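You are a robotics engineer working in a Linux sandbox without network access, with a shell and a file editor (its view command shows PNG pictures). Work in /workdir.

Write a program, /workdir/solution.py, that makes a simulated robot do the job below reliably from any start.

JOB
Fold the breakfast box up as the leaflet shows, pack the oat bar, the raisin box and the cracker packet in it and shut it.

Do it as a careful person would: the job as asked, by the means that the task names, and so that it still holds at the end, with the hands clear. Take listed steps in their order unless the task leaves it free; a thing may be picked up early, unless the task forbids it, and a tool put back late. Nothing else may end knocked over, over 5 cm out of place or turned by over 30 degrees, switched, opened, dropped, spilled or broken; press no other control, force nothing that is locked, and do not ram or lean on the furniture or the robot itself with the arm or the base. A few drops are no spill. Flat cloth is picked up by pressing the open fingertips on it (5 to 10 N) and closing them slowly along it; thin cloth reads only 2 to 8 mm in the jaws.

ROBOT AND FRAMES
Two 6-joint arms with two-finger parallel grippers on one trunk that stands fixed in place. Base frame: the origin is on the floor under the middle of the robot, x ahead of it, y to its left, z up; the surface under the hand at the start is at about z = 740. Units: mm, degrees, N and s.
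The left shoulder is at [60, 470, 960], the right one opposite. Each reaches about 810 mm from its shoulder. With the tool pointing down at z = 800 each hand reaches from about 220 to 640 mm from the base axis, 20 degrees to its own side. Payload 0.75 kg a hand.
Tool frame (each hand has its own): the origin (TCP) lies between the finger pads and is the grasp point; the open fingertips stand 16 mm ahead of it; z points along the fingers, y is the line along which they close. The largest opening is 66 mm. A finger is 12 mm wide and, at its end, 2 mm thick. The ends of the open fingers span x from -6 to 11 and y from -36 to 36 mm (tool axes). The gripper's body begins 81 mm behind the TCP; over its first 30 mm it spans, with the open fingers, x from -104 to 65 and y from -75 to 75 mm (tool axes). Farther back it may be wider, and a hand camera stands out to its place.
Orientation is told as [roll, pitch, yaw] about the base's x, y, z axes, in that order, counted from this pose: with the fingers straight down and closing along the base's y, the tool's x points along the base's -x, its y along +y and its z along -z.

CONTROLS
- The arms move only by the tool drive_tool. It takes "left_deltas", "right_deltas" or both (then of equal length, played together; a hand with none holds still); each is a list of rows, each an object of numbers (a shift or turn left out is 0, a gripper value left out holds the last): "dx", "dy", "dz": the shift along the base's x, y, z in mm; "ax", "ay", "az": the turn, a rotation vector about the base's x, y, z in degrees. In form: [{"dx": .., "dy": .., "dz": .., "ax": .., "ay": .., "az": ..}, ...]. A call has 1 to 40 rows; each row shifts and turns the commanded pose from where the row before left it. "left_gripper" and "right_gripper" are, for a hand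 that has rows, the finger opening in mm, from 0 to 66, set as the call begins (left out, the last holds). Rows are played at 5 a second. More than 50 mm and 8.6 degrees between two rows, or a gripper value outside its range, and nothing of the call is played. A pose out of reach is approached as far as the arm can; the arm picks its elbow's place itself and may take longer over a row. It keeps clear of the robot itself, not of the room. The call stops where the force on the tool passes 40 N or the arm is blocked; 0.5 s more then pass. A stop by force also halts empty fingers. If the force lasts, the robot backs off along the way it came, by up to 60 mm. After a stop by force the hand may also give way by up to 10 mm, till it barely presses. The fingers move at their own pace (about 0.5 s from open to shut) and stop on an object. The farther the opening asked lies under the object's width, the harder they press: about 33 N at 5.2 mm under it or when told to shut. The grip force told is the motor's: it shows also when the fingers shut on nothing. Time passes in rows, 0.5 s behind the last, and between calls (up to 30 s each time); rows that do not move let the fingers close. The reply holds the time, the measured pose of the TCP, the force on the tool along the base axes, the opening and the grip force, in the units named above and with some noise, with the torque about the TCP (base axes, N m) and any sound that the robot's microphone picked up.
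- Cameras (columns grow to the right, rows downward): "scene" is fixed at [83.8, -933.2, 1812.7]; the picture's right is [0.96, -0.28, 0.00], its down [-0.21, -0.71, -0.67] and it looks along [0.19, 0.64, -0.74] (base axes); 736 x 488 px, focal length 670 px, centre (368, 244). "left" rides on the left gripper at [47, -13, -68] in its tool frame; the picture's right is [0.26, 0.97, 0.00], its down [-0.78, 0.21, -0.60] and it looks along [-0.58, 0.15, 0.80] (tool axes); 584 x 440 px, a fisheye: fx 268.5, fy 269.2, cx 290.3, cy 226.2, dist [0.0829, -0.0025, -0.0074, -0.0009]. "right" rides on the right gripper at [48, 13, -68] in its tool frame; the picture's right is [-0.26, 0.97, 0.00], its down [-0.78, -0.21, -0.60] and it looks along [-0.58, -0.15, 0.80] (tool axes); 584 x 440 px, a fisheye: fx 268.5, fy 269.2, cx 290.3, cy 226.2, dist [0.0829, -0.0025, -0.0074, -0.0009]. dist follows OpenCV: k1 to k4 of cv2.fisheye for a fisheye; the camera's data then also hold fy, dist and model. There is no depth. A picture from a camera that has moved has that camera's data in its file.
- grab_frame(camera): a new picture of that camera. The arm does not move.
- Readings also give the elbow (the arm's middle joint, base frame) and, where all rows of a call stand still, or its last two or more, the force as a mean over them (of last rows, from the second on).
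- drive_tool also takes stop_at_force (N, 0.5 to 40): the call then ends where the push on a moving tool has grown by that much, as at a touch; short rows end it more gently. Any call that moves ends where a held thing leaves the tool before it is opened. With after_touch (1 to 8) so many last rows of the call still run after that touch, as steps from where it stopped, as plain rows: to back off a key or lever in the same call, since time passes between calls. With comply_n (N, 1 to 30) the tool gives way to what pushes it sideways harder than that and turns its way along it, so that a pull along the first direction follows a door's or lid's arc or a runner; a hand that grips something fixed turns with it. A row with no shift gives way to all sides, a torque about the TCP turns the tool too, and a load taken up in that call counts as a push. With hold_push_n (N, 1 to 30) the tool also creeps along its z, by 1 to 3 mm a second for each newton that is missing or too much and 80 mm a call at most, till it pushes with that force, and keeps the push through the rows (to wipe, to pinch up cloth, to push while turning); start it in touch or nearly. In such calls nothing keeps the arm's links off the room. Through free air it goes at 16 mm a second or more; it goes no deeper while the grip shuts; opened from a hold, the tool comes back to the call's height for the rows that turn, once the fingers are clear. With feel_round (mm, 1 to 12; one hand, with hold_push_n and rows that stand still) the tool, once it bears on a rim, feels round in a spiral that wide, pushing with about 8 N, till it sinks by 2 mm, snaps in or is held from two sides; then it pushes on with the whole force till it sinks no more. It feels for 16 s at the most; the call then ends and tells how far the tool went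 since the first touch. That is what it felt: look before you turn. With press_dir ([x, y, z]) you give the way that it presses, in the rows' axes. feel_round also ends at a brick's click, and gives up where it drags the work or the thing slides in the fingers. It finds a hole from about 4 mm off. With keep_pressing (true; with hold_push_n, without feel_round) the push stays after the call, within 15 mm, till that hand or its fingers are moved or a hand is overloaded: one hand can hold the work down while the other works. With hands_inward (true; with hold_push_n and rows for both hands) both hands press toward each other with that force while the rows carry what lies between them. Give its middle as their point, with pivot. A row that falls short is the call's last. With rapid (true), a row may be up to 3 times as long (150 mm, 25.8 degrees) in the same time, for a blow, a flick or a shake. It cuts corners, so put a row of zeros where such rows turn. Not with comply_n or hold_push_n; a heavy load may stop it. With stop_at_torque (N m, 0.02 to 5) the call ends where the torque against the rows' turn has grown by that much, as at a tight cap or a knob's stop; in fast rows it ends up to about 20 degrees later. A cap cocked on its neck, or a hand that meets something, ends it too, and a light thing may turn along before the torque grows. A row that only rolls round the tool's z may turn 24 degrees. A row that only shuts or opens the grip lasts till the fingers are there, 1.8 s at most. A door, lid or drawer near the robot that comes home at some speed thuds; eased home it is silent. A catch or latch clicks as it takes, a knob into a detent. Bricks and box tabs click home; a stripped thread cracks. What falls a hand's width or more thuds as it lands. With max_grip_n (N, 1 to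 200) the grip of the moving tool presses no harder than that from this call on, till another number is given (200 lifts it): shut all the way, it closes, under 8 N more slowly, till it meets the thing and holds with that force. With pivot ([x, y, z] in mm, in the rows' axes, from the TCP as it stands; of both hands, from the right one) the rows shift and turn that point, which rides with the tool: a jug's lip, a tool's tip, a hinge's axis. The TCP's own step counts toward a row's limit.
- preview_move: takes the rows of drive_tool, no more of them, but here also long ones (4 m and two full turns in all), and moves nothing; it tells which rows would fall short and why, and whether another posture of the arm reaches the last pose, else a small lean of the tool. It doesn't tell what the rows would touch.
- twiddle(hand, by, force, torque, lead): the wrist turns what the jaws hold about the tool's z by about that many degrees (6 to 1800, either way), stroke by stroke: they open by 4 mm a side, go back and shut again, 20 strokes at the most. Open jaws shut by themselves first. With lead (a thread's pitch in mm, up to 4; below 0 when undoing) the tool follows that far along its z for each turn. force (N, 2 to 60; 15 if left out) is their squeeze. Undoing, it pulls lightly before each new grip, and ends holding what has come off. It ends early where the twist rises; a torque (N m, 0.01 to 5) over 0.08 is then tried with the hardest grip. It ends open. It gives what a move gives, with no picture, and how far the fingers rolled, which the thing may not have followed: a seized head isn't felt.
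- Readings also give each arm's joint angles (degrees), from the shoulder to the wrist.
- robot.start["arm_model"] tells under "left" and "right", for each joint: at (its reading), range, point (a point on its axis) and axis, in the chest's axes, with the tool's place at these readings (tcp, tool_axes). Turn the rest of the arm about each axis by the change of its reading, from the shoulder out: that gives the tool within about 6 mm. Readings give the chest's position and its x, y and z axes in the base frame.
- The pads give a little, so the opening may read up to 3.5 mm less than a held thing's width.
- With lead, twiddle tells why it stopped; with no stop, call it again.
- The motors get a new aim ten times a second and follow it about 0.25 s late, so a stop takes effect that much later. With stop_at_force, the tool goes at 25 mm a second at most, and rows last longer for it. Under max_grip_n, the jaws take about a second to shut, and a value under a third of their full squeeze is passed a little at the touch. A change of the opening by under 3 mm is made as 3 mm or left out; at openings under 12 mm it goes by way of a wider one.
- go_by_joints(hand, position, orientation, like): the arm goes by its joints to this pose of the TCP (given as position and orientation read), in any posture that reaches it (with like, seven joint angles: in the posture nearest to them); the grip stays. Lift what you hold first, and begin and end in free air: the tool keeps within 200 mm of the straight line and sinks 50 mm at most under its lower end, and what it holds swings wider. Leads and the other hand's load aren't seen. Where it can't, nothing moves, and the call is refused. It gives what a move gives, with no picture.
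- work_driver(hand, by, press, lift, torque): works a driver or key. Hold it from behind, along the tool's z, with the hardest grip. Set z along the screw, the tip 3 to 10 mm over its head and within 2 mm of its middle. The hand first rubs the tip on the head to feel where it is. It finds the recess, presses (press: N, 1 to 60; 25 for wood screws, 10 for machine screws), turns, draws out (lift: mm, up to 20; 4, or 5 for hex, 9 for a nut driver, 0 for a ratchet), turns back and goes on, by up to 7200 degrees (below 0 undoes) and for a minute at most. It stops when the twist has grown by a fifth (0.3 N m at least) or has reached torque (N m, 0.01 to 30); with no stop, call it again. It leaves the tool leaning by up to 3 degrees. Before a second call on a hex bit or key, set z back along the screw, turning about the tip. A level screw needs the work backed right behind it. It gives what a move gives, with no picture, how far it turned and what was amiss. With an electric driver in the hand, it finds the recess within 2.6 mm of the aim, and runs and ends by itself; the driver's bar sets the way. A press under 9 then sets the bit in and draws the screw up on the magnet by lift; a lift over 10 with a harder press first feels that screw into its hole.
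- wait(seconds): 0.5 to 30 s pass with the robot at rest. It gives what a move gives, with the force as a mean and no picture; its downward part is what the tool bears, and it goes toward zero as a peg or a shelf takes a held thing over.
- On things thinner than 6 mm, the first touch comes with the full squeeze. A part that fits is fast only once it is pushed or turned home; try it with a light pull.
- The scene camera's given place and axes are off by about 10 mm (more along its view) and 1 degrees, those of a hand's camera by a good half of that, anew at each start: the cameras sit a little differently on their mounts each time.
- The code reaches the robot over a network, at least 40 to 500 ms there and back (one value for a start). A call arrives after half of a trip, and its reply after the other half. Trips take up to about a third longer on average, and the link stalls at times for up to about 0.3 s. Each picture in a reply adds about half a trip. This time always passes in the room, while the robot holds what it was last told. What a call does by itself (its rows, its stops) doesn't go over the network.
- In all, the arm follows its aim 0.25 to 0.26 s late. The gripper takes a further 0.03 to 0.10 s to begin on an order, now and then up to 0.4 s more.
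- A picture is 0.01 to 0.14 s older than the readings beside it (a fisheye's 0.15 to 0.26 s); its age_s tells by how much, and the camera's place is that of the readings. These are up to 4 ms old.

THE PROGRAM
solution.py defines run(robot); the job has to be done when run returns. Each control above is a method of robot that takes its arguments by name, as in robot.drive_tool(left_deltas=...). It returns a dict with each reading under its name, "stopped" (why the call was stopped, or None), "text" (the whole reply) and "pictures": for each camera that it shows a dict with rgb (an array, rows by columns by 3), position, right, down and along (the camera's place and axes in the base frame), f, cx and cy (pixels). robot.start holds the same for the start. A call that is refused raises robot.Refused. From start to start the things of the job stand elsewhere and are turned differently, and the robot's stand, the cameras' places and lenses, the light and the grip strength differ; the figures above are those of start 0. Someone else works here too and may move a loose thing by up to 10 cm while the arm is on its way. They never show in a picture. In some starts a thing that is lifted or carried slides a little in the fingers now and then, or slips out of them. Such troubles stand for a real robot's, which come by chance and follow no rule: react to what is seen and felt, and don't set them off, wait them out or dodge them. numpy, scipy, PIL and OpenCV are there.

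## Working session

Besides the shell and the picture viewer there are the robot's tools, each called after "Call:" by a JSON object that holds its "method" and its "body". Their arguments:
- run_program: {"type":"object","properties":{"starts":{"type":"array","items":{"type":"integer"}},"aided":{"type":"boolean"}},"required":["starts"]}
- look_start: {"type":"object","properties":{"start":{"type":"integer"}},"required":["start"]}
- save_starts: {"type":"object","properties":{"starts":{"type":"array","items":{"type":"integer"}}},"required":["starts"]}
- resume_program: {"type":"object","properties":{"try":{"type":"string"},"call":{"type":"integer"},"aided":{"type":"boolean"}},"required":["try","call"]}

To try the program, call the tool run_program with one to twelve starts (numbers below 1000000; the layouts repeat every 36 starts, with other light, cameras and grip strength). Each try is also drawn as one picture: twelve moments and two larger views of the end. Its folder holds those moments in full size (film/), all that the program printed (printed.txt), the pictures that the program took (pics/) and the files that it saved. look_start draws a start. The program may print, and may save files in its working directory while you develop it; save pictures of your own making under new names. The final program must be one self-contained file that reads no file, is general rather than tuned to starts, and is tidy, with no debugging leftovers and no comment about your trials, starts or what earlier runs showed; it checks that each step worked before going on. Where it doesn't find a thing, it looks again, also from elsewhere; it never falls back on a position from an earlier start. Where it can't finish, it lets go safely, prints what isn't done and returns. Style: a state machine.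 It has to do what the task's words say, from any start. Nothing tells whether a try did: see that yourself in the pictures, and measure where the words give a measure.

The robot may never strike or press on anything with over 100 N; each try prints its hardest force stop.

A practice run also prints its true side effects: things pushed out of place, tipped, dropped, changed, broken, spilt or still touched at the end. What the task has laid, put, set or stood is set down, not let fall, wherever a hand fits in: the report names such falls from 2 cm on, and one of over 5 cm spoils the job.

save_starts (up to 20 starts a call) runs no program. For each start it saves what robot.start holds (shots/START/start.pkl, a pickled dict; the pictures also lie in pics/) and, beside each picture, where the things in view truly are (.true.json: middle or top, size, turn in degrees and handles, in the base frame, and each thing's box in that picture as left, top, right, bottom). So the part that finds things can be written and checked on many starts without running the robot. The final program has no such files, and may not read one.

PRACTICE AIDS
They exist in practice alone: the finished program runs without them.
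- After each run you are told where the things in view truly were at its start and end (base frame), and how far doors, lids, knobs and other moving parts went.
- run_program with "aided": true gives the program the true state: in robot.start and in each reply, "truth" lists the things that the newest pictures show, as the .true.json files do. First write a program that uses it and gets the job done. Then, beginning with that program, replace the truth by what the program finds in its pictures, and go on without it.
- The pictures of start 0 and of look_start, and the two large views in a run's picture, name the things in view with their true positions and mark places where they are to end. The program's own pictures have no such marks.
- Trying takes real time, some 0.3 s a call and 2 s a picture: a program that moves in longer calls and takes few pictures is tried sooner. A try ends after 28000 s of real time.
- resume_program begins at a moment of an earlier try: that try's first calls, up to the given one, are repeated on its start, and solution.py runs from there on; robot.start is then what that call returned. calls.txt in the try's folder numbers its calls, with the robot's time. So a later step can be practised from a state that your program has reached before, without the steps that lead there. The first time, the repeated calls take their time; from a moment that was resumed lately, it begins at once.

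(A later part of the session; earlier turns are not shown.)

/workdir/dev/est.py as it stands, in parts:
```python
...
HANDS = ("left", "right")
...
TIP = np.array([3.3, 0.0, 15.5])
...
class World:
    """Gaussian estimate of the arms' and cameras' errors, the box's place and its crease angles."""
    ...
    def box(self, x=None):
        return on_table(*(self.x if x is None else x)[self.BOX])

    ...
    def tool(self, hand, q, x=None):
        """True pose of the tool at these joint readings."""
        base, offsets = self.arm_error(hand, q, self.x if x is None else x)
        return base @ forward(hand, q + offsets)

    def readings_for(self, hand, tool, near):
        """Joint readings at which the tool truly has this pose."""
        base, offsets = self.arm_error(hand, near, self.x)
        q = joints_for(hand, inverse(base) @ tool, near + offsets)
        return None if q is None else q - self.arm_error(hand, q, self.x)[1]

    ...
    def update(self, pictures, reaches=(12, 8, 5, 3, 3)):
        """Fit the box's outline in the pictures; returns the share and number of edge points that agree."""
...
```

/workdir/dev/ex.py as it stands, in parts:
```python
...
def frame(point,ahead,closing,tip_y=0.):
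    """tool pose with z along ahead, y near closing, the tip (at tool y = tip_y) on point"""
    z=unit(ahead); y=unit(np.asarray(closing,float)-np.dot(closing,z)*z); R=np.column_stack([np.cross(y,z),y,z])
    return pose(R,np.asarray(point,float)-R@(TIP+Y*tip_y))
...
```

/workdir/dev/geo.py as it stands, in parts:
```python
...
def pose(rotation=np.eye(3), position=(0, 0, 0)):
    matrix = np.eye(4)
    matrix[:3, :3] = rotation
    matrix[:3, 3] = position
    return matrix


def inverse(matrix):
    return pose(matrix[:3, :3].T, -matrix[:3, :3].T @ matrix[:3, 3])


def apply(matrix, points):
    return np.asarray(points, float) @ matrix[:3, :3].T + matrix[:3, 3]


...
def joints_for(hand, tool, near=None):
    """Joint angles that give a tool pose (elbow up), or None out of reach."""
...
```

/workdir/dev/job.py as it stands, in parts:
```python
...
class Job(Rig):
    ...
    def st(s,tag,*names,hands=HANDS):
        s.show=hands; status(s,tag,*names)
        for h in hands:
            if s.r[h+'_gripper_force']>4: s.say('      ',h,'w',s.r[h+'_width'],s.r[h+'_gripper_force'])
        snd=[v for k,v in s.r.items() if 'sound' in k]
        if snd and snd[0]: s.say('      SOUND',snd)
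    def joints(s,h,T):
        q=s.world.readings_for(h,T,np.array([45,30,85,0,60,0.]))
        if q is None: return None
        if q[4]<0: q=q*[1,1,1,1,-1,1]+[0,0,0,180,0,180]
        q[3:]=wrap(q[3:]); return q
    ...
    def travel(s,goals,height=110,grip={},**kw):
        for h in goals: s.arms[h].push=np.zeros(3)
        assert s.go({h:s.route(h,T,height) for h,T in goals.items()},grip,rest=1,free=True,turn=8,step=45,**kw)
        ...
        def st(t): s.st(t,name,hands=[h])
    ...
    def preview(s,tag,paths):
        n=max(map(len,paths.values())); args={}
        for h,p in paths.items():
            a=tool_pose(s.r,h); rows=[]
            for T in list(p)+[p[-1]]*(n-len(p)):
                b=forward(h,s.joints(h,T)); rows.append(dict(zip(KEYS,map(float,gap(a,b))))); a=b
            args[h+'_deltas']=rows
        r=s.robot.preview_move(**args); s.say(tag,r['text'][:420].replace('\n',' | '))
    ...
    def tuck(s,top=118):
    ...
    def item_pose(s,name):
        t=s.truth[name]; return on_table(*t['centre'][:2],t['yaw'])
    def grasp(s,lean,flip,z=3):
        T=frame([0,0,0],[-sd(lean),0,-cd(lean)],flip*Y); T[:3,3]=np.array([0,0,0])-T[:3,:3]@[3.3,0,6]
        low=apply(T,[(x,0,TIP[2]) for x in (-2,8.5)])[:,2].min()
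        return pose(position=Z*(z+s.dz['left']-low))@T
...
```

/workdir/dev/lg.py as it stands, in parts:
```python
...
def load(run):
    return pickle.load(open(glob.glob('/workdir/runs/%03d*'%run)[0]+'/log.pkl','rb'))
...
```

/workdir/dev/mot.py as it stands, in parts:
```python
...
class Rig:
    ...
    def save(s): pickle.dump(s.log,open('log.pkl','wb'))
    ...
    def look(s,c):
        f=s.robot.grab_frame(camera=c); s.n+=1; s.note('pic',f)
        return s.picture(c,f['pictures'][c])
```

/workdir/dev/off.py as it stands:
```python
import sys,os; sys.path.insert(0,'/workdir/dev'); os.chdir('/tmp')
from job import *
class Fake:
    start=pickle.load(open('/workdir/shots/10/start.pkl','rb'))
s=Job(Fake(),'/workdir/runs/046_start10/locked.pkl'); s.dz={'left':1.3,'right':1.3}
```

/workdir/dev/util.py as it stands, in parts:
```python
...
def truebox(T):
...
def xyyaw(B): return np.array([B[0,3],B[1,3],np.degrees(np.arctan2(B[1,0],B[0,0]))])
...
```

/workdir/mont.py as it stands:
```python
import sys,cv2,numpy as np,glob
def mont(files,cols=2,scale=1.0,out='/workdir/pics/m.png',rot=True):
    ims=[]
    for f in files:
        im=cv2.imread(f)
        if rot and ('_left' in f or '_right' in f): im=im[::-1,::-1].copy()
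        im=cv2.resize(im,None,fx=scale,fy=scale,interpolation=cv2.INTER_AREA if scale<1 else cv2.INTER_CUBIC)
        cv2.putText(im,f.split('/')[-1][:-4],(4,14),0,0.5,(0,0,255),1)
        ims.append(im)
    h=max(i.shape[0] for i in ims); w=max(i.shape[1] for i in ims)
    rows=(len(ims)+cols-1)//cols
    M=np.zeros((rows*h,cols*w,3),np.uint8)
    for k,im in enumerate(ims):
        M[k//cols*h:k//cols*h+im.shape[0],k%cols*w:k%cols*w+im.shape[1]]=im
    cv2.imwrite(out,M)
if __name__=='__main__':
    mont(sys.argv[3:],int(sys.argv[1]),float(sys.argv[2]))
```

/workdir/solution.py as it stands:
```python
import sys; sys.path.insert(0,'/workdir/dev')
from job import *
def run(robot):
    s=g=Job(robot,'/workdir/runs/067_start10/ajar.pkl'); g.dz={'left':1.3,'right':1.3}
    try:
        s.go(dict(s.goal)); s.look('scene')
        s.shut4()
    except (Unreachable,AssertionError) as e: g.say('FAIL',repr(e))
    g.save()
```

```bash
cd /workdir; cat dev/t10.py dev/t11.py dev/t12.py; cat dev/t5.py; for r in 021 027 036 037 046; do echo "== $r"; cat runs/${r}_*/solution.py | tail -n +3 | head -40; done
```

```text
from util import *
from mot import *
for run in ['../runs/004_start10','../runs/004_start17']:
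    L=pickle.load(open(run+'/log.pkl','rb')); B=truebox({t['name']:t for t in L[0]['r']['truth']})
    D=[d for d in pickle.load(open('cal.pkl','rb')) if d['run']==run and d['n']>50]
    W=World(); W.x[W.BOX]=xyyaw(B); W.cov[W.BOX,W.BOX]=np.eye(3)*.3
    P=[]
    for d in D:
        p=d['pic']; p.name=d['h']; p.joints=joints_for(d['h'],d['T'],d['q']); t=time.time()
        if sum(x.name==p.name for x in P)<1: r=W.update([p],(40,30,20,12,8,5,3))
        else: r=W.update([p],(24,16,12,8,5,3))
        P.append(p)
        if r[0]<.9: print(r,time.time()-t)
    p=Picture([e for e in L if e['kind']=='pic'][0]['r']['pictures']['scene']); p.name='scene'; print(W.update([p],(30,20,12,8,5,3)),time.time()-t)
    print(W.x[:49].round(2).tolist())
    pickle.dump(W,open('W%s.pkl'%run[-2:],'wb'))
from lg import *
for run in range(10,22):
    try: L=load(run)
    except Exception as e: continue
    out=[]
    for e in L:
        t={x['name']:x for x in e['r'].get('truth',[])}
        for tag in '+-':
            g=lambda n: t.get('breakfast box '+TN[n+tag],{}).get('now')
            if (g('side') or 0)>100 or min(g('fear') or 0,g('bear') or 0)<-2:
                o=(tag,g('side'),g('fear'),g('bear'))
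                if o not in out: out.append(o)
    if out: print(run,out[:14])
from off import *
B=on_table(385,160,0)
def show(tag,h,T): print(tag,h,s.joints(h,T))
for c in (1,-1):
    for lean in (25,45,55):
        show('holder c%d l%d'%(c,lean),'right',B@frame([0,-120,3],[0,sd(lean),-cd(lean)],c*X))
        for u in (-120,120): show('  rod u%d'%u,'right',B@frame([u,-310,3],[0,sd(lean),-cd(lean)],c*X))
for c in (1,-1):
    for a in (0,30,55,70):
        show('tilt c%d a%d'%(c,a),'left',B@turn_about([0,-101.6,1.5],X,a)@frame([-96.5,30,25],[0,-sd(35),-cd(35)],c*X))
    for u in (-50,50): show('lidhold','left',B@frame([u,-240,3],[0,-sd(25),-cd(25)],c*X))
for c in (1,-1):
    for lean in (50,12): show('straddle c%d'%c,'right',B@frame([0,-80,60],[0,sd(lean),-cd(lean)],c*Y))
    show('horn c%d'%c,'left',B@frame([0,95,45],[0,-sd(45),-cd(45)],c*Y))
from util import *
from scipy.optimize import least_squares
D=pickle.load(open('cal.pkl','rb'))
def grav(h,q):
    P,A,T=arm_frames(h,q); tau=np.zeros(6)
    masses=[(2,(P[1]+P[2])/2,0.8),(3,(P[2]+P[3])/2,0.9),(6,P[3]+T[:3,2]*90-T[:3,0]*12,0.9)]
    for n,c,m in masses:
        for j in range(n): tau[j]+=A[j]@np.cross(c-P[j],[0,0,-9.81*m])/1000
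    return tau
for run in sorted({d['run'] for d in D}):
  for h in ['left','right']:
    S=[d for d in D if d['run']==run and d['h']==h and d['n']>40]
    for d in S:
        d['M']=inverse(d['T'])@d['pic'].told; d['ed']=find_edges(d['pic'],d['C'],{},3); d['g']=grav(h,d['q'])
        ok=abs(edge_errors(d['pic'],d['C'],{},d['ed']))<1; d['ed']=tuple(a[ok] for a in d['ed'])
    for mode in ['off','off+sag','off+sag+lash','off+sag+gsign']:
        def tool(x,d):
            q=d['q']+x[:6]
            if 'sag' in mode: q=q+np.r_[0,x[12:17]]*d['g']
            if 'lash' in mode: q=q+x[17:23]*np.sign(d['q']-d['qprev'])
            if 'gsign' in mode: q=q+x[17:23]*np.tanh(d['g']/0.05)
            return d['T']@inverse(forward(h,d['q']))@forward(h,q)
        def cam(x,d): return inverse(d['B']@twist(np.r_[x[23:25],0,0,0,x[25]]))@tool(x,d)@d['M']@twist(x[6:12])
        sig=np.r_[[3]*6,[6]*3,[1]*3,[2]*5,[1]*6,.5,.5,.2]
        f=lambda x: np.concatenate([edge_errors(d['pic'],cam(x,d),{},d['ed']) for d in S]+[x/sig])
        x=least_squares(f,np.zeros(26)).x
        e=np.array([(cam(x,d)@inverse(d['M']@twist(x[6:12])))[:3,3]-(d['C']@inverse(d['M']@twist(x[6:12])))[:3,3] for d in S])
        np.set_printoptions(precision=2)
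        print(run[-2:],h,mode,'rms px %.2f'%np.sqrt(np.mean(f(x)**2)),'tcp',np.sqrt((e**2).mean(0)),'off',x[:6],'mount',x[6:12],'sag',x[12:17],'lash',x[17:23])
== 021
def run(robot):
    g=Job(robot,'/workdir/runs/006_start10/near.pkl'); g.dz={'left':1.3,'right':1.3}
    try:
        g.place(392,-55,0)
        g.travel({'left':g.park('left')}); g.mark('placed')
        g.nip('right','side-',-40,48.3,1); g.nip('right','side-',-40,48.3,1,roll=40)
        g.look('right')
        g.sweep('right','side-',-40,48.3,1,149,(35,-20))
        g.look('right'); g.look('left'); g.mark('side1')
        g.place(375,-55,0)
        g.travel({'left':g.park('left')})
        g.nip('right','side+',-80,48.3,-1); g.nip('right','side+',-80,48.3,-1,roll=40)
        g.look('right')
        g.sweep('right','side+',-75,48.3,-1,149,(-35,-55),lean=15)
        g.look('right'); g.look('left'); g.mark('side2')
    except (Unreachable,AssertionError) as e: g.say('FAIL',repr(e))
    g.save()
== 027
def run(robot):
    g=Job(robot,'/workdir/runs/021_start10/placed.pkl'); g.dz={'left':1.3,'right':1.3}
    try:
        g.go({'left':g.goal['left']})
        g.nip('right','side-',-40,48.3,1); g.nip('right','side-',-40,48.3,1,roll=40)
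        g.look('right'); g.mark('nip1')
        g.sweep('right','side-',-40,48.3,1,170,(40,-10))
        g.look('right'); g.look('left'); g.mark('side1')
        g.place(375,-55,0)
        g.travel({'left':g.park('left')})
        g.nip('right','side+',-80,48.3,-1); g.nip('right','side+',-80,48.3,-1,roll=40)
        g.look('right'); g.mark('nip2')
        g.sweep('right','side+',-75,48.3,-1,178,(-40,-45),lean=15)
        g.look('right'); g.look('left'); g.mark('side2')
    except (Unreachable,AssertionError) as e: g.say('FAIL',repr(e))
    g.save()
== 036
def run(robot):
    s=g=Job(robot,'/workdir/runs/027_start10/side2.pkl'); g.dz={'left':1.3,'right':1.3}
    try:
        g.go({'left':g.goal['left']})
        g.place(378,-45,0); g.mark('placed')
        g.ears2('right','bear'); g.look('right'); g.mark('bears')
        g.look('scene')
        g.ears2('left','fear'); g.look('left'); g.mark('fears')
        g.travel({'right':g.park('right')})
        g.nip('left','inner',0,45.3,1,inside=11,lean=12,roll=36); g.look('left'); g.st('n1','top','inner','front','fear+','fear-',hands=[]); g.mark('nipped')
    except (Unreachable,AssertionError) as e: g.say('FAIL',repr(e))
    g.save()
== 037
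def run(robot):
    s=g=Job(robot,'/workdir/runs/036_start10/placed.pkl'); g.dz={'left':1.3,'right':1.3}
    try:
        g.go({'left':g.goal['left']})
        g.ears2('right','bear'); g.look('right'); g.mark('bears')
        g.look('scene')
        g.ears2('left','fear'); g.look('left'); g.mark('fears')
        g.travel({'right':g.park('right')})
        g.nip('left','inner',0,45.3,1,inside=11,lean=12,roll=36); g.look('left'); g.st('n1','top','inner','front','fear+','fear-',hands=[]); g.mark('nipped')
    except (Unreachable,AssertionError) as e: g.say('FAIL',repr(e))
    g.save()
== 046
def run(robot):
    s=g=Job(robot,'/workdir/runs/043_start10/pinched.pkl'); g.dz={'left':1.3,'right':1.3}
    h,o='left','right'; B=s.sync(); N=('front','top','inner','fear+','side+'); P=s.FP
    def st(t): s.st(t,*N,hands=[h]); s.say(s.heard())
    try:
        s.go({h:P(93,14,0,9,-1)},rest=1,push={h:-8*Z}); st('a')
        s.go({h:P(93,13,-14,13,-1)},rest=2,push={h:-12*Z}); st('c')
        s.go({h:[P(98,15,0,0,0)]},grip={h:30},rest=2,push={h:0*Z}); st('open')
        s.go({h:[P(98,22,0,0,0),P(98,90,0,0,0)],o:[s.hold(o,0,-55,10,10),s.hold(o,0,-55,90,10)]},grip={h:60},push={o:0*Z}); st('free')
        s.travel({h:s.park(h)}); s.look('scene'); s.mark('locked')
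        s.flap(o,'wing-',-262,39.6,1); s.mark('wing1')
    except (Unreachable,AssertionError) as e: g.say('FAIL',repr(e))
    g.save()
```

```bash
cd /workdir; python3 mont.py 4 0.62 $(for i in $(seq 0 19); do echo shots/$i/pics/000_scene.png; done)
```

```text
(no output)
```

View /workdir/pics/m.png

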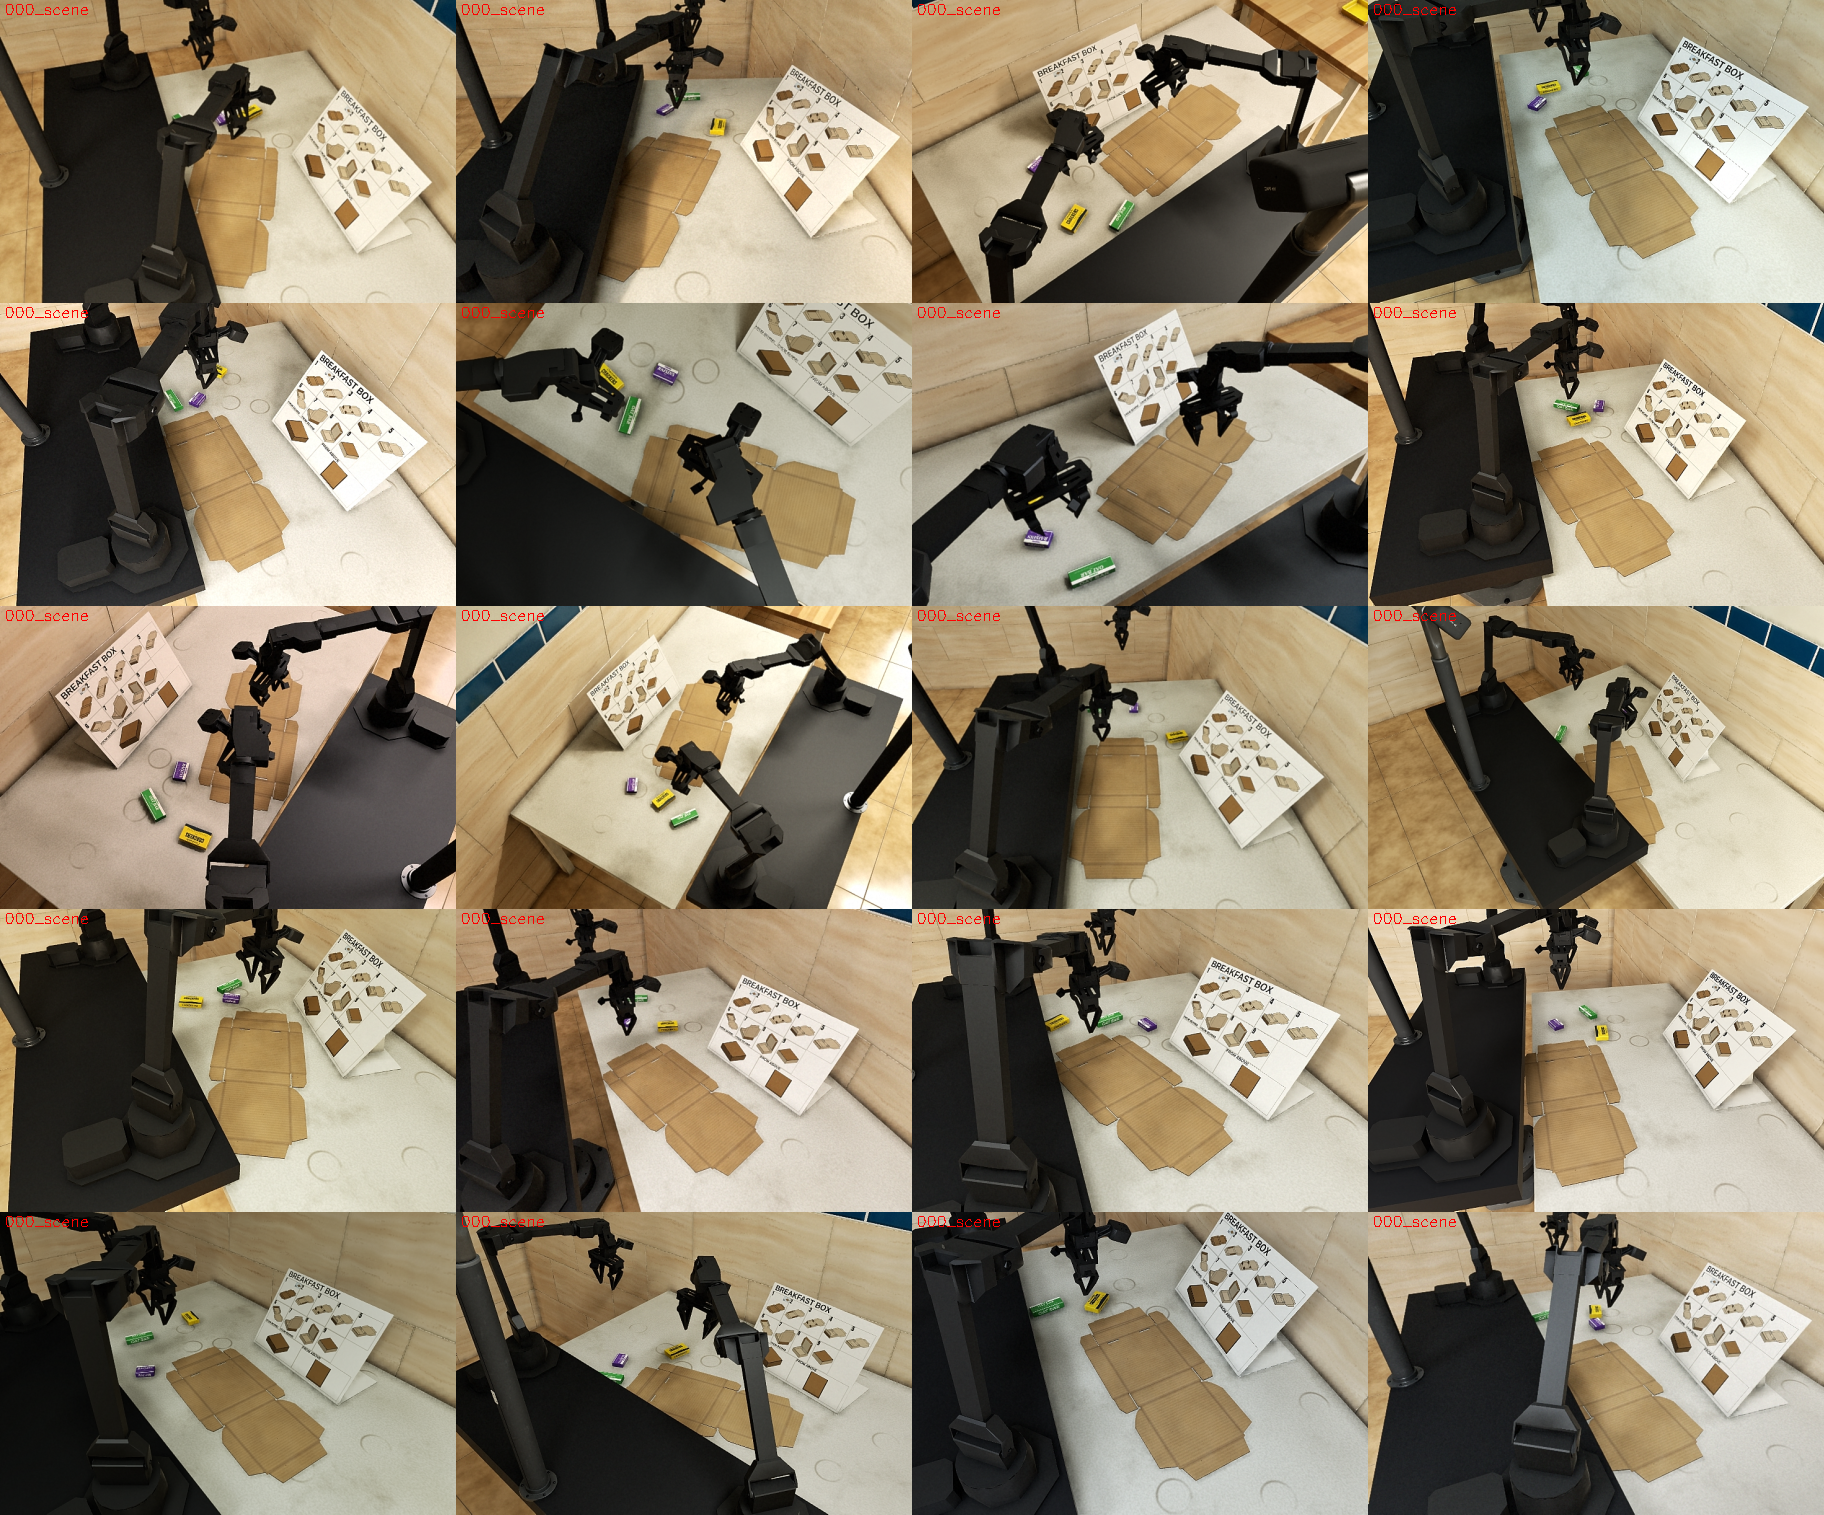

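```bash
cd /workdir; ls runs/027*/pics/*[tl].png runs/027*/pics/*left.png runs/037*/pics/*t.png runs/062*/pics/*t.png runs/061*/pics/*t.png 2>/dev/null | sort -u; python3 mont.py 3 0.95 $(ls runs/027*/pics/*t.png | head -6) $(ls runs/037*/pics/*t.png | head -3)
```

```text
runs/027_start10/pics/053_right.png
runs/027_start10/pics/069_right.png
runs/027_start10/pics/070_left.png
runs/027_start10/pics/111_right.png
runs/027_start10/pics/126_right.png
runs/027_start10/pics/127_left.png
runs/037_start10/pics/166_right.png
runs/037_start10/pics/184_left.png
runs/037_start10/pics/194_left.png
runs/061_start10/pics/298_right.png
runs/061_start10/pics/311_right.png
runs/062_start10/pics/298_right.png
runs/062_start10/pics/319_right.png
runs/062_start10/pics/337_right.png
runs/062_start10/pics/363_right.png
runs/062_start10/pics/379_right.png
runs/062_start10/pics/389_right.png
```

View /workdir/pics/m.png

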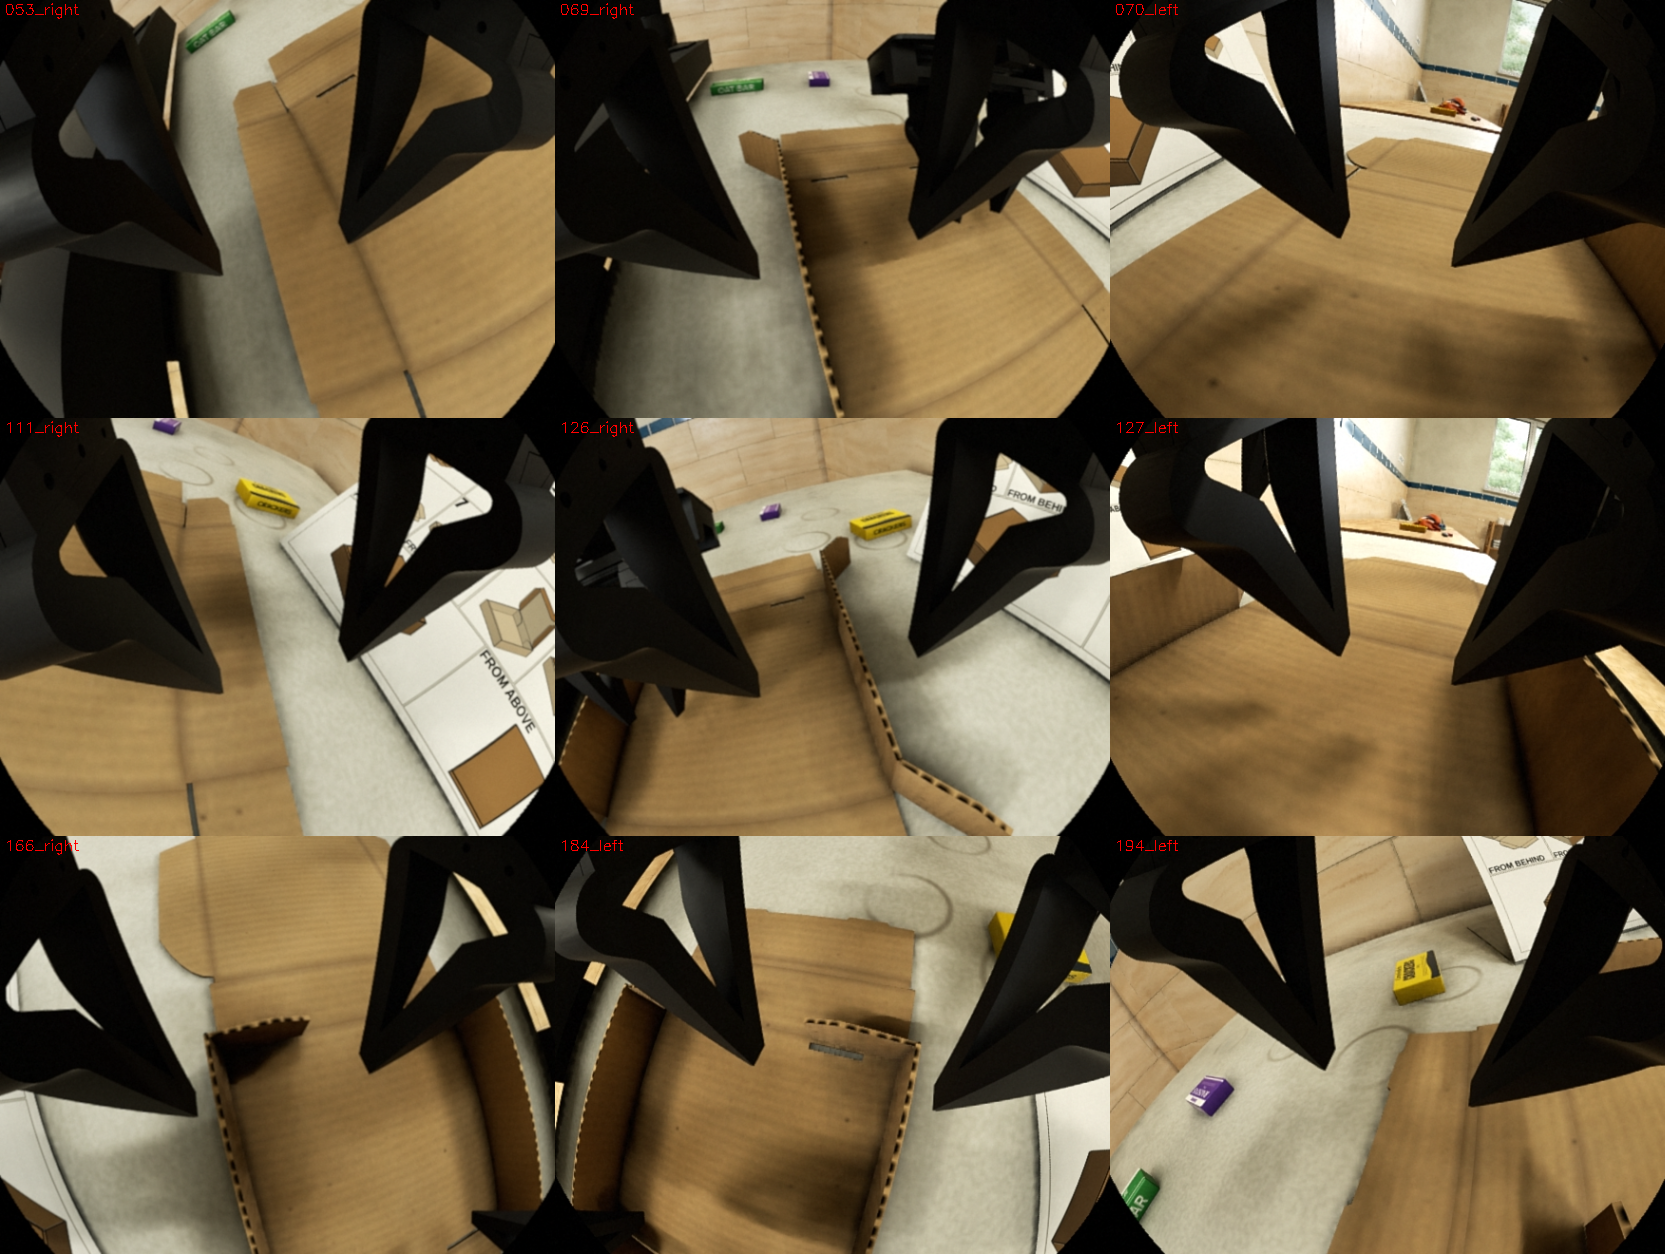

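```bash
cd /workdir/dev; cat > t13.py <<'E'
from util import *
from mot import *
from ex import frame
for run in ['../runs/004_start10','../runs/004_start17']:
    L=pickle.load(open(run+'/log.pkl','rb')); B=truebox({t['name']:t for t in L[0]['r']['truth']})
    D=[d for d in pickle.load(open('cal.pkl','rb')) if d['run']==run and d['n']>50]
    W0=pickle.load(open('W%s.pkl'%run[-2:],'rb')); print(W0.x[:20].round(1),'\n',W0.x[20:40].round(1))
    for N in (3,5,8,16):
        W=World(); W.x[W.BOX]=xyyaw(B)+[5,-5,1]
        t=time.time()
        for h in HANDS:
            for k,d in enumerate([d for d in D if d['h']==h][:N]):
                p=d['pic']; p.name=d['h']; p.joints=joints_for(d['h'],d['T'],d['q'])
                r=W.update([p],(40,30,20,12,8,5,3) if k==0 else (24,16,12,8,5,3))
        out=[]
        for h in HANDS:
            for c in (X,Y):
                T=W.box()@frame([0,30,0],[0,SIDE[h]*.3,-1],c); q=W.readings_for(h,T,np.array([45,30,85,0,60,0.]))
                f=lambda x: apply(inverse(W.box(x))@W.tool(h,q,x),TIP)
                J=np.column_stack([(f(W.x+0.01*e)-f(W.x))/0.01 for e in np.eye(len(W.x))])
                out+=[apply(inverse(W0.box())@W0.tool(h,q),TIP)-f(W.x),np.sqrt(np.diag(J@W.cov@J.T))]
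        print(N,'%.0fs'%(time.time()-t),xyyaw(W.box())-xyyaw(B),*out)
E
python3 t13.py; python3 - <<'E'
import pickle,numpy as np
for i in range(20):
    r=pickle.load(open(f'/workdir/shots/{i}/start.pkl','rb')); print(i,r['left_position'],r['right_position'],r['left_orientation'],r['pictures']['left']['f'],r['pictures']['left']['rgb'].shape, r['chest position'])
E
```

```text
[-9.7  0.8  1.3  0.1  0.6 -0.   0.2 -0.6 -0.2  0.7 -4.  -1.6  0.   0.1  3.5 -0.   3.7 -0.2  0.1  0.1] 
 [-3.4 -0.6  1.2  0.1  0.1 -0.  -0.5 -0.   0.5 -0.3 -0.6 -2.8 -0.1 -0.   1.   3.   1.4  0.2  0.5  0.2]
3 1s [ 7.8 -0.9 -1. ] [ 1.4 -0.   1.7] [0.7 1.3 1.9] [ 1.5 -0.   1.7] [0.7 1.3 1.9] [ 0.1 -0.8  1.7] [0.9 1.6 3.4] [ 0.1 -0.8  1.7] [1.  1.6 3.4]
5 2s [ 7.9 -2.2 -1. ] [ 0.8 -0.5  0.2] [0.5 0.8 1.6] [ 0.8 -0.5  0.2] [0.5 0.8 1.6] [-0.1  0.  -0.5] [0.6 0.9 1.8] [-0.1  0.  -0.5] [0.6 0.9 1.8]
8 3s [ 7.6 -1.9 -0.9] [ 0.4  0.  -0.2] [0.4 0.5 1.2] [ 0.4  0.  -0.2] [0.4 0.5 1.2] [-0.  -0.  -0.2] [0.5 0.6 1.2] [-0.  -0.  -0.2] [0.5 0.6 1.2]
16 5s [ 7.5 -1.5 -0.8] [ 0.1 -0.   0. ] [0.3 0.3 0.7] [ 0.1 -0.   0. ] [0.3 0.3 0.7] [0.1 0.  0. ] [0.4 0.4 0.8] [0.1 0.  0.1] [0.4 0.4 0.9]
[ 0.7 -3.6  2.3  0.3 -0.3 -0.   0.6  0.3  0.3 -2.1 -0.3 -1.7 -0.  -0.  -1.7  5.4 11.6  0.9 -0.3 -0.2] 
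 [-0.9 -8.7 -0.3  0.5  0.  -0.2 -2.2  0.  -0.2  7.1  0.4  0.6 -0.   0.  -4.1 -8.2  0.6 -0.4  0.2  0.3]
3 1s [-0.3  8.3 -0. ] [0.8 0.3 2.2] [0.9 1.8 2.6] [0.8 0.3 2.2] [0.9 1.8 2.6] [-0.8 -0.7 -0.6] [2.4 2.2 3.2] [-0.8 -0.7 -0.6] [2.4 2.2 3.2]
5 2s [0.1 7.4 0.1] [0.4 0.6 0.6] [0.6 0.8 2. ] [0.4 0.6 0.6] [0.6 0.8 2. ] [-0.4 -0.   0.2] [0.6 0.8 1.8] [-0.4 -0.   0.2] [0.7 0.8 1.8]
8 3s [-0.1  7.5  0.1] [0.5 0.1 0.4] [0.4 0.5 0.9] [0.5 0.1 0.4] [0.4 0.5 0.9] [-0.1 -0.2  0.2] [0.5 0.6 1.2] [-0.1 -0.2  0.2] [0.5 0.6 1.2]
16 5s [0.1 7.8 0.1] [-0.   0.1  0.1] [0.3 0.4 0.7] [-0.   0.1  0.1] [0.3 0.4 0.7] [0.1 0.1 0. ] [0.4 0.4 0.8] [0.1 0.1 0. ] [0.4 0.4 0.8]
0 [313.2, 164.2, 1050.2] [341.7, -85.2, 969.6] [0.7, 0.5, -0.2] 268.5 (440, 584, 3) [0.2, -0.1, 960.1]
1 [395.3, 351.1, 1050.2] [350.4, -34.4, 984.4] [0.4, 0.8, -0.1] 268.5 (440, 584, 3) [-0.0, -0.0, 960.0]
2 [338.2, 99.2, 1016.5] [356.9, -216.6, 1065.4] [0.7, 0.5, -0.3] 268.5 (440, 584, 3) [0.1, -0.0, 959.9]
3 [347.7, 55.4, 1025.8] [390.7, -272.5, 1022.8] [0.8, 0.7, -0.3] 268.5 (440, 584, 3) [0.1, -0.0, 959.9]
4 [335.1, 110.8, 1008.2] [320.1, -149.0, 1059.6] [0.7, 0.5, -0.2] 268.5 (440, 584, 3) [0.1, 0.1, 959.8]
5 [324.3, 141.4, 1030.2] [319.5, -149.7, 1043.8] [0.7, 0.5, -0.2] 268.5 (440, 584, 3) [0.1, 0.0, 960.1]
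6 [335.4, 108.5, 977.1] [374.3, -291.2, 970.2] [0.7, 0.6, -0.3] 268.5 (440, 584, 3) [0.0, 0.0, 960.2]
7 [379.7, 171.4, 980.3] [320.3, -147.7, 1027.4] [0.6, 0.7, -0.2] 268.5 (440, 584, 3) [0.3, 0.0, 960.0]
8 [277.8, 79.1, 1069.6] [367.2, -197.7, 1004.3] [0.8, 0.4, -0.2] 268.5 (440, 584, 3) [0.1, 0.2, 960.1]
9 [316.9, 333.7, 1035.5] [349.7, -42.2, 1015.0] [0.5, 0.7, -0.1] 268.5 (440, 584, 3) [0.0, 0.0, 959.8]
10 [378.1, 391.9, 1058.8] [286.7, -17.8, 944.9] [0.3, 0.8, 0.0] 268.5 (440, 584, 3) [0.1, 0.0, 959.9]
11 [324.2, 140.5, 1029.8] [381.3, -168.0, 982.8] [0.7, 0.5, -0.3] 268.5 (440, 584, 3) [0.0, 0.1, 960.1]
12 [276.9, 80.8, 1051.3] [414.9, -214.1, 981.2] [0.7, 0.5, -0.2] 268.5 (440, 584, 3) [-0.1, -0.1, 959.9]
13 [362.3, 206.8, 1033.8] [398.0, -121.2, 966.1] [0.4, 0.6, -0.2] 268.5 (440, 584, 3) [-0.2, -0.1, 960.1]
14 [417.8, 294.7, 997.0] [278.8, -73.6, 945.8] [0.3, 0.8, -0.1] 268.5 (440, 584, 3) [-0.2, 0.0, 959.9]
15 [374.5, 185.1, 1020.7] [324.7, -138.4, 1061.3] [0.6, 0.6, -0.2] 268.5 (440, 584, 3) [0.1, -0.2, 959.9]
16 [327.8, 132.1, 1001.1] [314.1, -160.7, 1032.6] [0.7, 0.5, -0.2] 268.5 (440, 584, 3) [0.1, -0.1, 959.9]
17 [382.9, 404.6, 1028.7] [352.8, -21.7, 1022.4] [0.2, 0.7, -0.1] 268.5 (440, 584, 3) [0.0, -0.3, 960.2]
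18 [334.7, 112.7, 1026.7] [328.1, -130.1, 990.2] [0.8, 0.5, -0.2] 268.5 (440, 584, 3) [-0.2, -0.1, 959.9]
19 [321.7, 353.8, 1016.7] [351.7, -19.3, 970.0] [0.2, 0.7, -0.1] 268.5 (440, 584, 3) [-0.1, -0.1, 960.0]
```

```bash
cd /workdir; cat > solution.py <<'E'
import sys; sys.path.insert(0,'/workdir/dev')
from job import *
def run(robot):
    s=g=Job(robot,'/workdir/runs/063_start10/tuck.pkl'); g.dz={'left':1.3,'right':1.3}
    h='left'
    s.go(dict(s.goal)); s.look('scene')
    I=s.item_pose('oat bar'); up=lambda T,z: pose(position=Z*z)@T
    for lean in (0,15,-15,-30):
        for flip in (1,-1):
            P=I@s.grasp(lean,flip)
            s.say(lean,flip,s.joints(h,P))
            try: s.preview('',{h:[up(P,100),P]})
            except Exception as e: s.say(repr(e))
    r=robot.preview_move(left_deltas=[{'dz':10.}]); s.say(r)
    P=I@s.grasp(0,1)
    s.travel({h:up(P,45)},grip={h:56},height=120); s.say(s.r['text'][:300]); s.st('a',hands=[h])
    s.go({h:P},rest=1,step=15); s.say(s.r['text']); s.st('b',hands=[h]); s.say({k:v for k,v in s.r.items() if k not in ('text','truth')})
    s.go({h:up(P,80)},rest=1,step=15); s.st('c',hands=[h])
    g.save()
E
```

```text
(no output)
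```

Call:
{"method": "resume_program", "body": {"try": "runs/063_start10", "call": 327, "aided": true}}

```text
start 10: the program ran to its end; ended at 575 s after 14 calls; force stops 0; side effects: none; picture: runs/069_start10/film.png
truly, at the start (base frame, mm): breakfast box middle [335.0, -22.0, 741.0], turned 175.0 degrees; oat bar middle [253.0, 392.0, 750.0], turned -6.0 degrees; breakfast box inside top [335.0, -24.0, 743.0], turned 175.0 degrees; raisin box middle [420.0, 389.0, 749.0], turned 81.0 degrees; cracker packet middle [583.0, 158.0, 750.0], turned 11.0 degrees; breakfast box right side middle [215.0, -12.0, 741.0], turned to 0.0 degrees (shut 90.0, open 0.0); breakfast box back wall middle [324.0, -148.0, 741.0], turned to -0.0 degrees (shut 90.0, open 0.0); breakfast box front wall middle [346.0, 103.0, 741.0], turned to -0.0 degrees (shut 90.0, open 0.0); breakfast box right back ear middle [204.0, -136.0, 741.0], turned to 0.0 degrees (shut 90.0, open 0.0); breakfast box right front ear middle [226.0, 115.0, 741.0], turned to -0.0 degrees (shut 90.0, open 0.0); breakfast box wall top middle [348.0, 130.0, 741.0], turned to -0.0 degrees (shut 90.0, open 0.0); breakfast box left side middle [455.0, -33.0, 741.0], turned to 0.0 degrees (shut 90.0, open 0.0); breakfast box inner wall middle [351.0, 157.0, 741.0], turned to 0.0 degrees (shut 90.0, open 0.0); breakfast box left back ear middle [444.0, -158.0, 741.0], turned to 0.0 degrees (shut 90.0, open 0.0); breakfast box left front ear middle [466.0, 94.0, 741.0], turned to -0.0 degrees (shut 90.0, open 0.0); breakfast box lid middle [313.0, -268.0, 741.0], turned to 0.0 degrees (shut 90.0, open 0.0)
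truly, at the end (base frame, mm): breakfast box middle [385.0, 183.0, 741.0], turned 177.0 degrees; oat bar middle [253.0, 392.0, 750.0], turned -6.0 degrees; breakfast box inside top [385.0, 182.0, 743.0], turned 177.0 degrees; raisin box middle [420.0, 389.0, 749.0], turned 81.0 degrees; cracker packet middle [583.0, 158.0, 750.0], turned 11.0 degrees; breakfast box lid flap middle [368.0, -143.0, 852.0], turned to 62.3 degrees (shut 90.0, open 0.0); breakfast box wall top middle [390.0, 282.0, 790.0], turned to 76.5 degrees (shut 90.0, open 0.0); breakfast box inner wall middle [390.0, 278.0, 767.0], turned to 102.4 degrees (shut 90.0, open 0.0); breakfast box right side middle [288.0, 188.0, 766.0], turned to 88.8 degrees (shut 90.0, open 0.0); breakfast box lid middle [373.0, -52.0, 797.0], turned to -1.2 degrees (shut 90.0, open 0.0); breakfast box left lid wing middle [462.0, -52.0, 815.0], turned to 99.3 degrees (shut 90.0, open 0.0); breakfast box right lid wing middle [281.0, -43.0, 815.0], turned to 90.4 degrees (shut 90.0, open 0.0); breakfast box right back ear middle [310.0, 88.0, 766.0], turned to 88.0 degrees (shut 90.0, open 0.0); breakfast box left side middle [482.0, 178.0, 766.0], turned to 88.5 degrees (shut 90.0, open 0.0); breakfast box back wall middle [379.0, 60.0, 751.0], turned to 23.2 degrees (shut 90.0, open 0.0); breakfast box left back ear middle [450.0, 81.0, 766.0], turned to 88.1 degrees (shut 90.0, open 0.0)
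truly, parts that move: breakfast box right side turns from 90 (shut) to 0 (open) degrees: 0 at the start, 0 to 88.8 on the way, 88.8 at the end; breakfast box back wall turns from 90 (shut) to 0 (open) degrees: -0 at the start, -0 to 23.2 on the way, 23.2 at the end; breakfast box front wall turns from 90 (shut) to 0 (open) degrees: -0 at the start, -0 to -0 on the way, -0 at the end; breakfast box right back ear turns from 90 (shut) to 0 (open) degrees: 0 at the start, 0 to 88 on the way, 88 at the end; breakfast box right front ear turns from 90 (shut) to 0 (open) degrees: -0 at the start, -0 to -0 on the way, -0 at the end; breakfast box wall top turns from 90 (shut) to 0 (open) degrees: -0 at the start, -0 to 76.5 on the way, 76.5 at the end; breakfast box left side turns from 90 (shut) to 0 (open) degrees: 0 at the start, 0 to 88.5 on the way, 88.5 at the end; breakfast box inner wall turns from 90 (shut) to 0 (open) degrees: 0 at the start, 0 to 102.4 on the way, 102.4 at the end
```

```bash
cd /workdir; cat runs/069*/log.txt | cut -c1-900; tail -8 runs/069*/calls.txt | cut -c1-200
```

```text
0 1 [ 20.8  11.9 148.8  -1.   23.5  16.8]
 every row is in reach
0 -1 [  21.3   11.3  150.1   -1.    22.7 -162.7]
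 every row is in reach
15 1 [ 17.9  18.3 138.1   4.2  42.6   9.4]
 every row is in reach
15 -1 [  18.2   17.3  139.4    4.3   42.2 -170.4]
 every row is in reach
-15 1 [  25.5    9.2  159.  -113.3    1.6  133.3]
 every row is in reach
-15 -1 [  26.2    9.4  160.1 -123.3   10.3  -36. ]
 left hand would fall short: row 2 (row 2: the arm would meet the robot's body; short by 54.0 mm and 3.0 degrees; no clear posture reaches the last pose from here; it does with the tool turned by [1.0, 15.0, 0.0] degrees about the base axes)
-30 1 [  33.3   15.4  167.4 -154.9   28.4 -176.5]
 left hand would fall short: row 2 (row 2: the arm would meet the robot's body; short by 23.0 mm and 1.0 degrees; no clear posture reaches the last pose from here; it does with the tool turned by [1.0, 15.0, 0.0] degrees about the base axes)
-30 -1 [  34.5   17.1  168.3 -155.3   38.6    5.5]
 left hand would fall short: row 1, 2 (row 1: the arm would meet the robot's body; short by 6.0 mm and 1.0 degrees; no clear posture reaches the last pose from here; it does with the tool turned by [4.0, 30.0, -1.0] degrees about the base axes)
{'stopped': None, 'text': 'every row is in reach', 'every row is in reach': '', 'truth': [{'name': 'breakfast box', 'centre': [385.0, 183.0, 741.0], 'size': [193.0, 203.0, 3.0], 'yaw': 177.0, 'tilt': 0, 'foot_top_z': [740.0, 743.0]}, {'name': 'oat bar', 'centre': [253.0, 392.0, 750.0], 'size': [105.0, 36.0, 20.0], 'yaw': -6.0, 'tilt': 0, 'foot_top_z': [740.0, 760.0]}, {'name': 'breakfast box inside', 'top': [385.0, 182.0, 743.0], 'size': [166.0, 166.0], 'yaw': 177.0}, {'name': 'cracker packet', 'centre': [583.0, 158.0, 750.0], 'size': [85.0, 50.0, 20.0], 'yaw': 11.0, 'tilt': 0, 'foot_top_z': [740.0, 760.0]}, {'name': 'breakfast box lid', 'centre': [373.0, -52.0, 797.0], 'moves':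 'turns', 'axis': [-1.0, 0.05, 0.0], 'pivot': [378.0, 38.0, 760.0], 'now': -1.2, 'shut_open': [90.0, 0.0]}, {'name': 'breakfast box left lid wing', 'centre': [462.0, -52.0, 815.0], 'handles': [[459.0, -58.0, 831.0
time_s: 571.4
left_position: [251.3, 398.3, 802.4]
left_orientation: [1.8, 4.2, -4.9]
left_wrist_force: [1.8, -0.9, 3.6]
left_ft_torque: [0.05, 0.19, 0.07]
left_width: 55.9
left_gripper_force: 0.2
left_joint angles: [21.1, 1.2, 0.0, 147.8, -1.0, 35.6, 17.0]
left_elbow: [120.9, 446.0, 1258.9]
right_p
a 330 box 385,183,-3 l tip [-148.7  208.2   48. ] err [-1.5 -0.5 -1.3] F [ 2 -1  4]
time_s: 573.0
left_position: [251.0, 398.5, 757.4]
left_orientation: [1.8, 4.2, -5.0]
left_wrist_force: [1.8, -1.5, 3.9]
left_ft_torque: [0.03, 0.19, 0.11]
left_width: 55.9
left_gripper_force: 0.0
left_joint angles: [21.1, 12.4, 0.0, 148.7, -1.4, 23.5, 17.3]
left_elbow: [173.8, 426.1, 1240.1]
right_position: [366.7, -276.4, 817.4]
right_orientation: [2.7, -45.8, 83.9]
right_wrist_force: [3.7, 0.7, -3.0]
right_ft_torque: [0.09, 0.02, 0.09]
right_width: 0.0
right_gripper_force: 3.9
right_joint angles: [9.5, 20.6, 0.0, 130.8, 73.8, 47.0, -137.6]
right_elbow: [219.0, -443.0, 1220.0]
left joints allow a turn about the tool's z of: [160.0, -140.0]
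chest position: [0.1, 0.0, 959.9]
chest axes: [[1.0, 0.0, 0.0], [0.0, 1.0, 0.0], [0.0, 0.0, 1.0]]
b 331 box 385,183,-3 l tip [-148.6  208.6    2.9] err [-1.4 -0.1 -1.5] F [ 2 -1  4]
{'stopped': None, 'time_s': 573.0, 'left_position': [251.0, 398.5, 757.4], 'left_orientation': [1.8, 4.2, -5.0], 'left_wrist_force': [1.8, -1.5, 3.9], 'left_ft_torque': [0.03, 0.19, 0.11], 'left_width': 55.9, 'left_gripper_force': 0.0, 'left_joint angles': [21.1, 12.4, 0.0, 148.7, -1.4, 23.5, 17.3], 'left_elbow': [173.8, 426.1, 1240.1], 'right_position': [366.7, -276.4, 817.4], 'right_orientation': [2.7, -45.8, 83.9], 'right_wrist_force': [3.7, 0.7, -3.0], 'right_ft_torque': [0.09, 0.02, 0.09], 'right_width': 0.0, 'right_gripper_force': 3.9, 'right_joint angles': [9.5, 20.6, 0.0, 130.8, 73.8, 47.0, -137.6], 'right_elbow': [219.0, -443.0, 1220.0], "left joints allow a turn about the tool's z of": [160.0, -140.0], 'chest position': [0.1, 0.0, 959.9], 'chest axes': [[1.0, 0.0, 0.0], [0.0, 1.0, 0.0], [0.0, 0.0, 1.0]], 'pictures': {}}
c 332 box 385,183,-3 l tip [-147.4  209.2   85.2] err [-0.3  0.7  0.9] F [ 0  0 -7]
334 566.1 s preview_move
335 566.4 s preview_move
336 566.7 s preview_move
337 567.0 s preview_move
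338 567.2 s preview_move
339 571.4 s drive_tool
340 573.0 s drive_tool
341 575.2 s drive_tool
```

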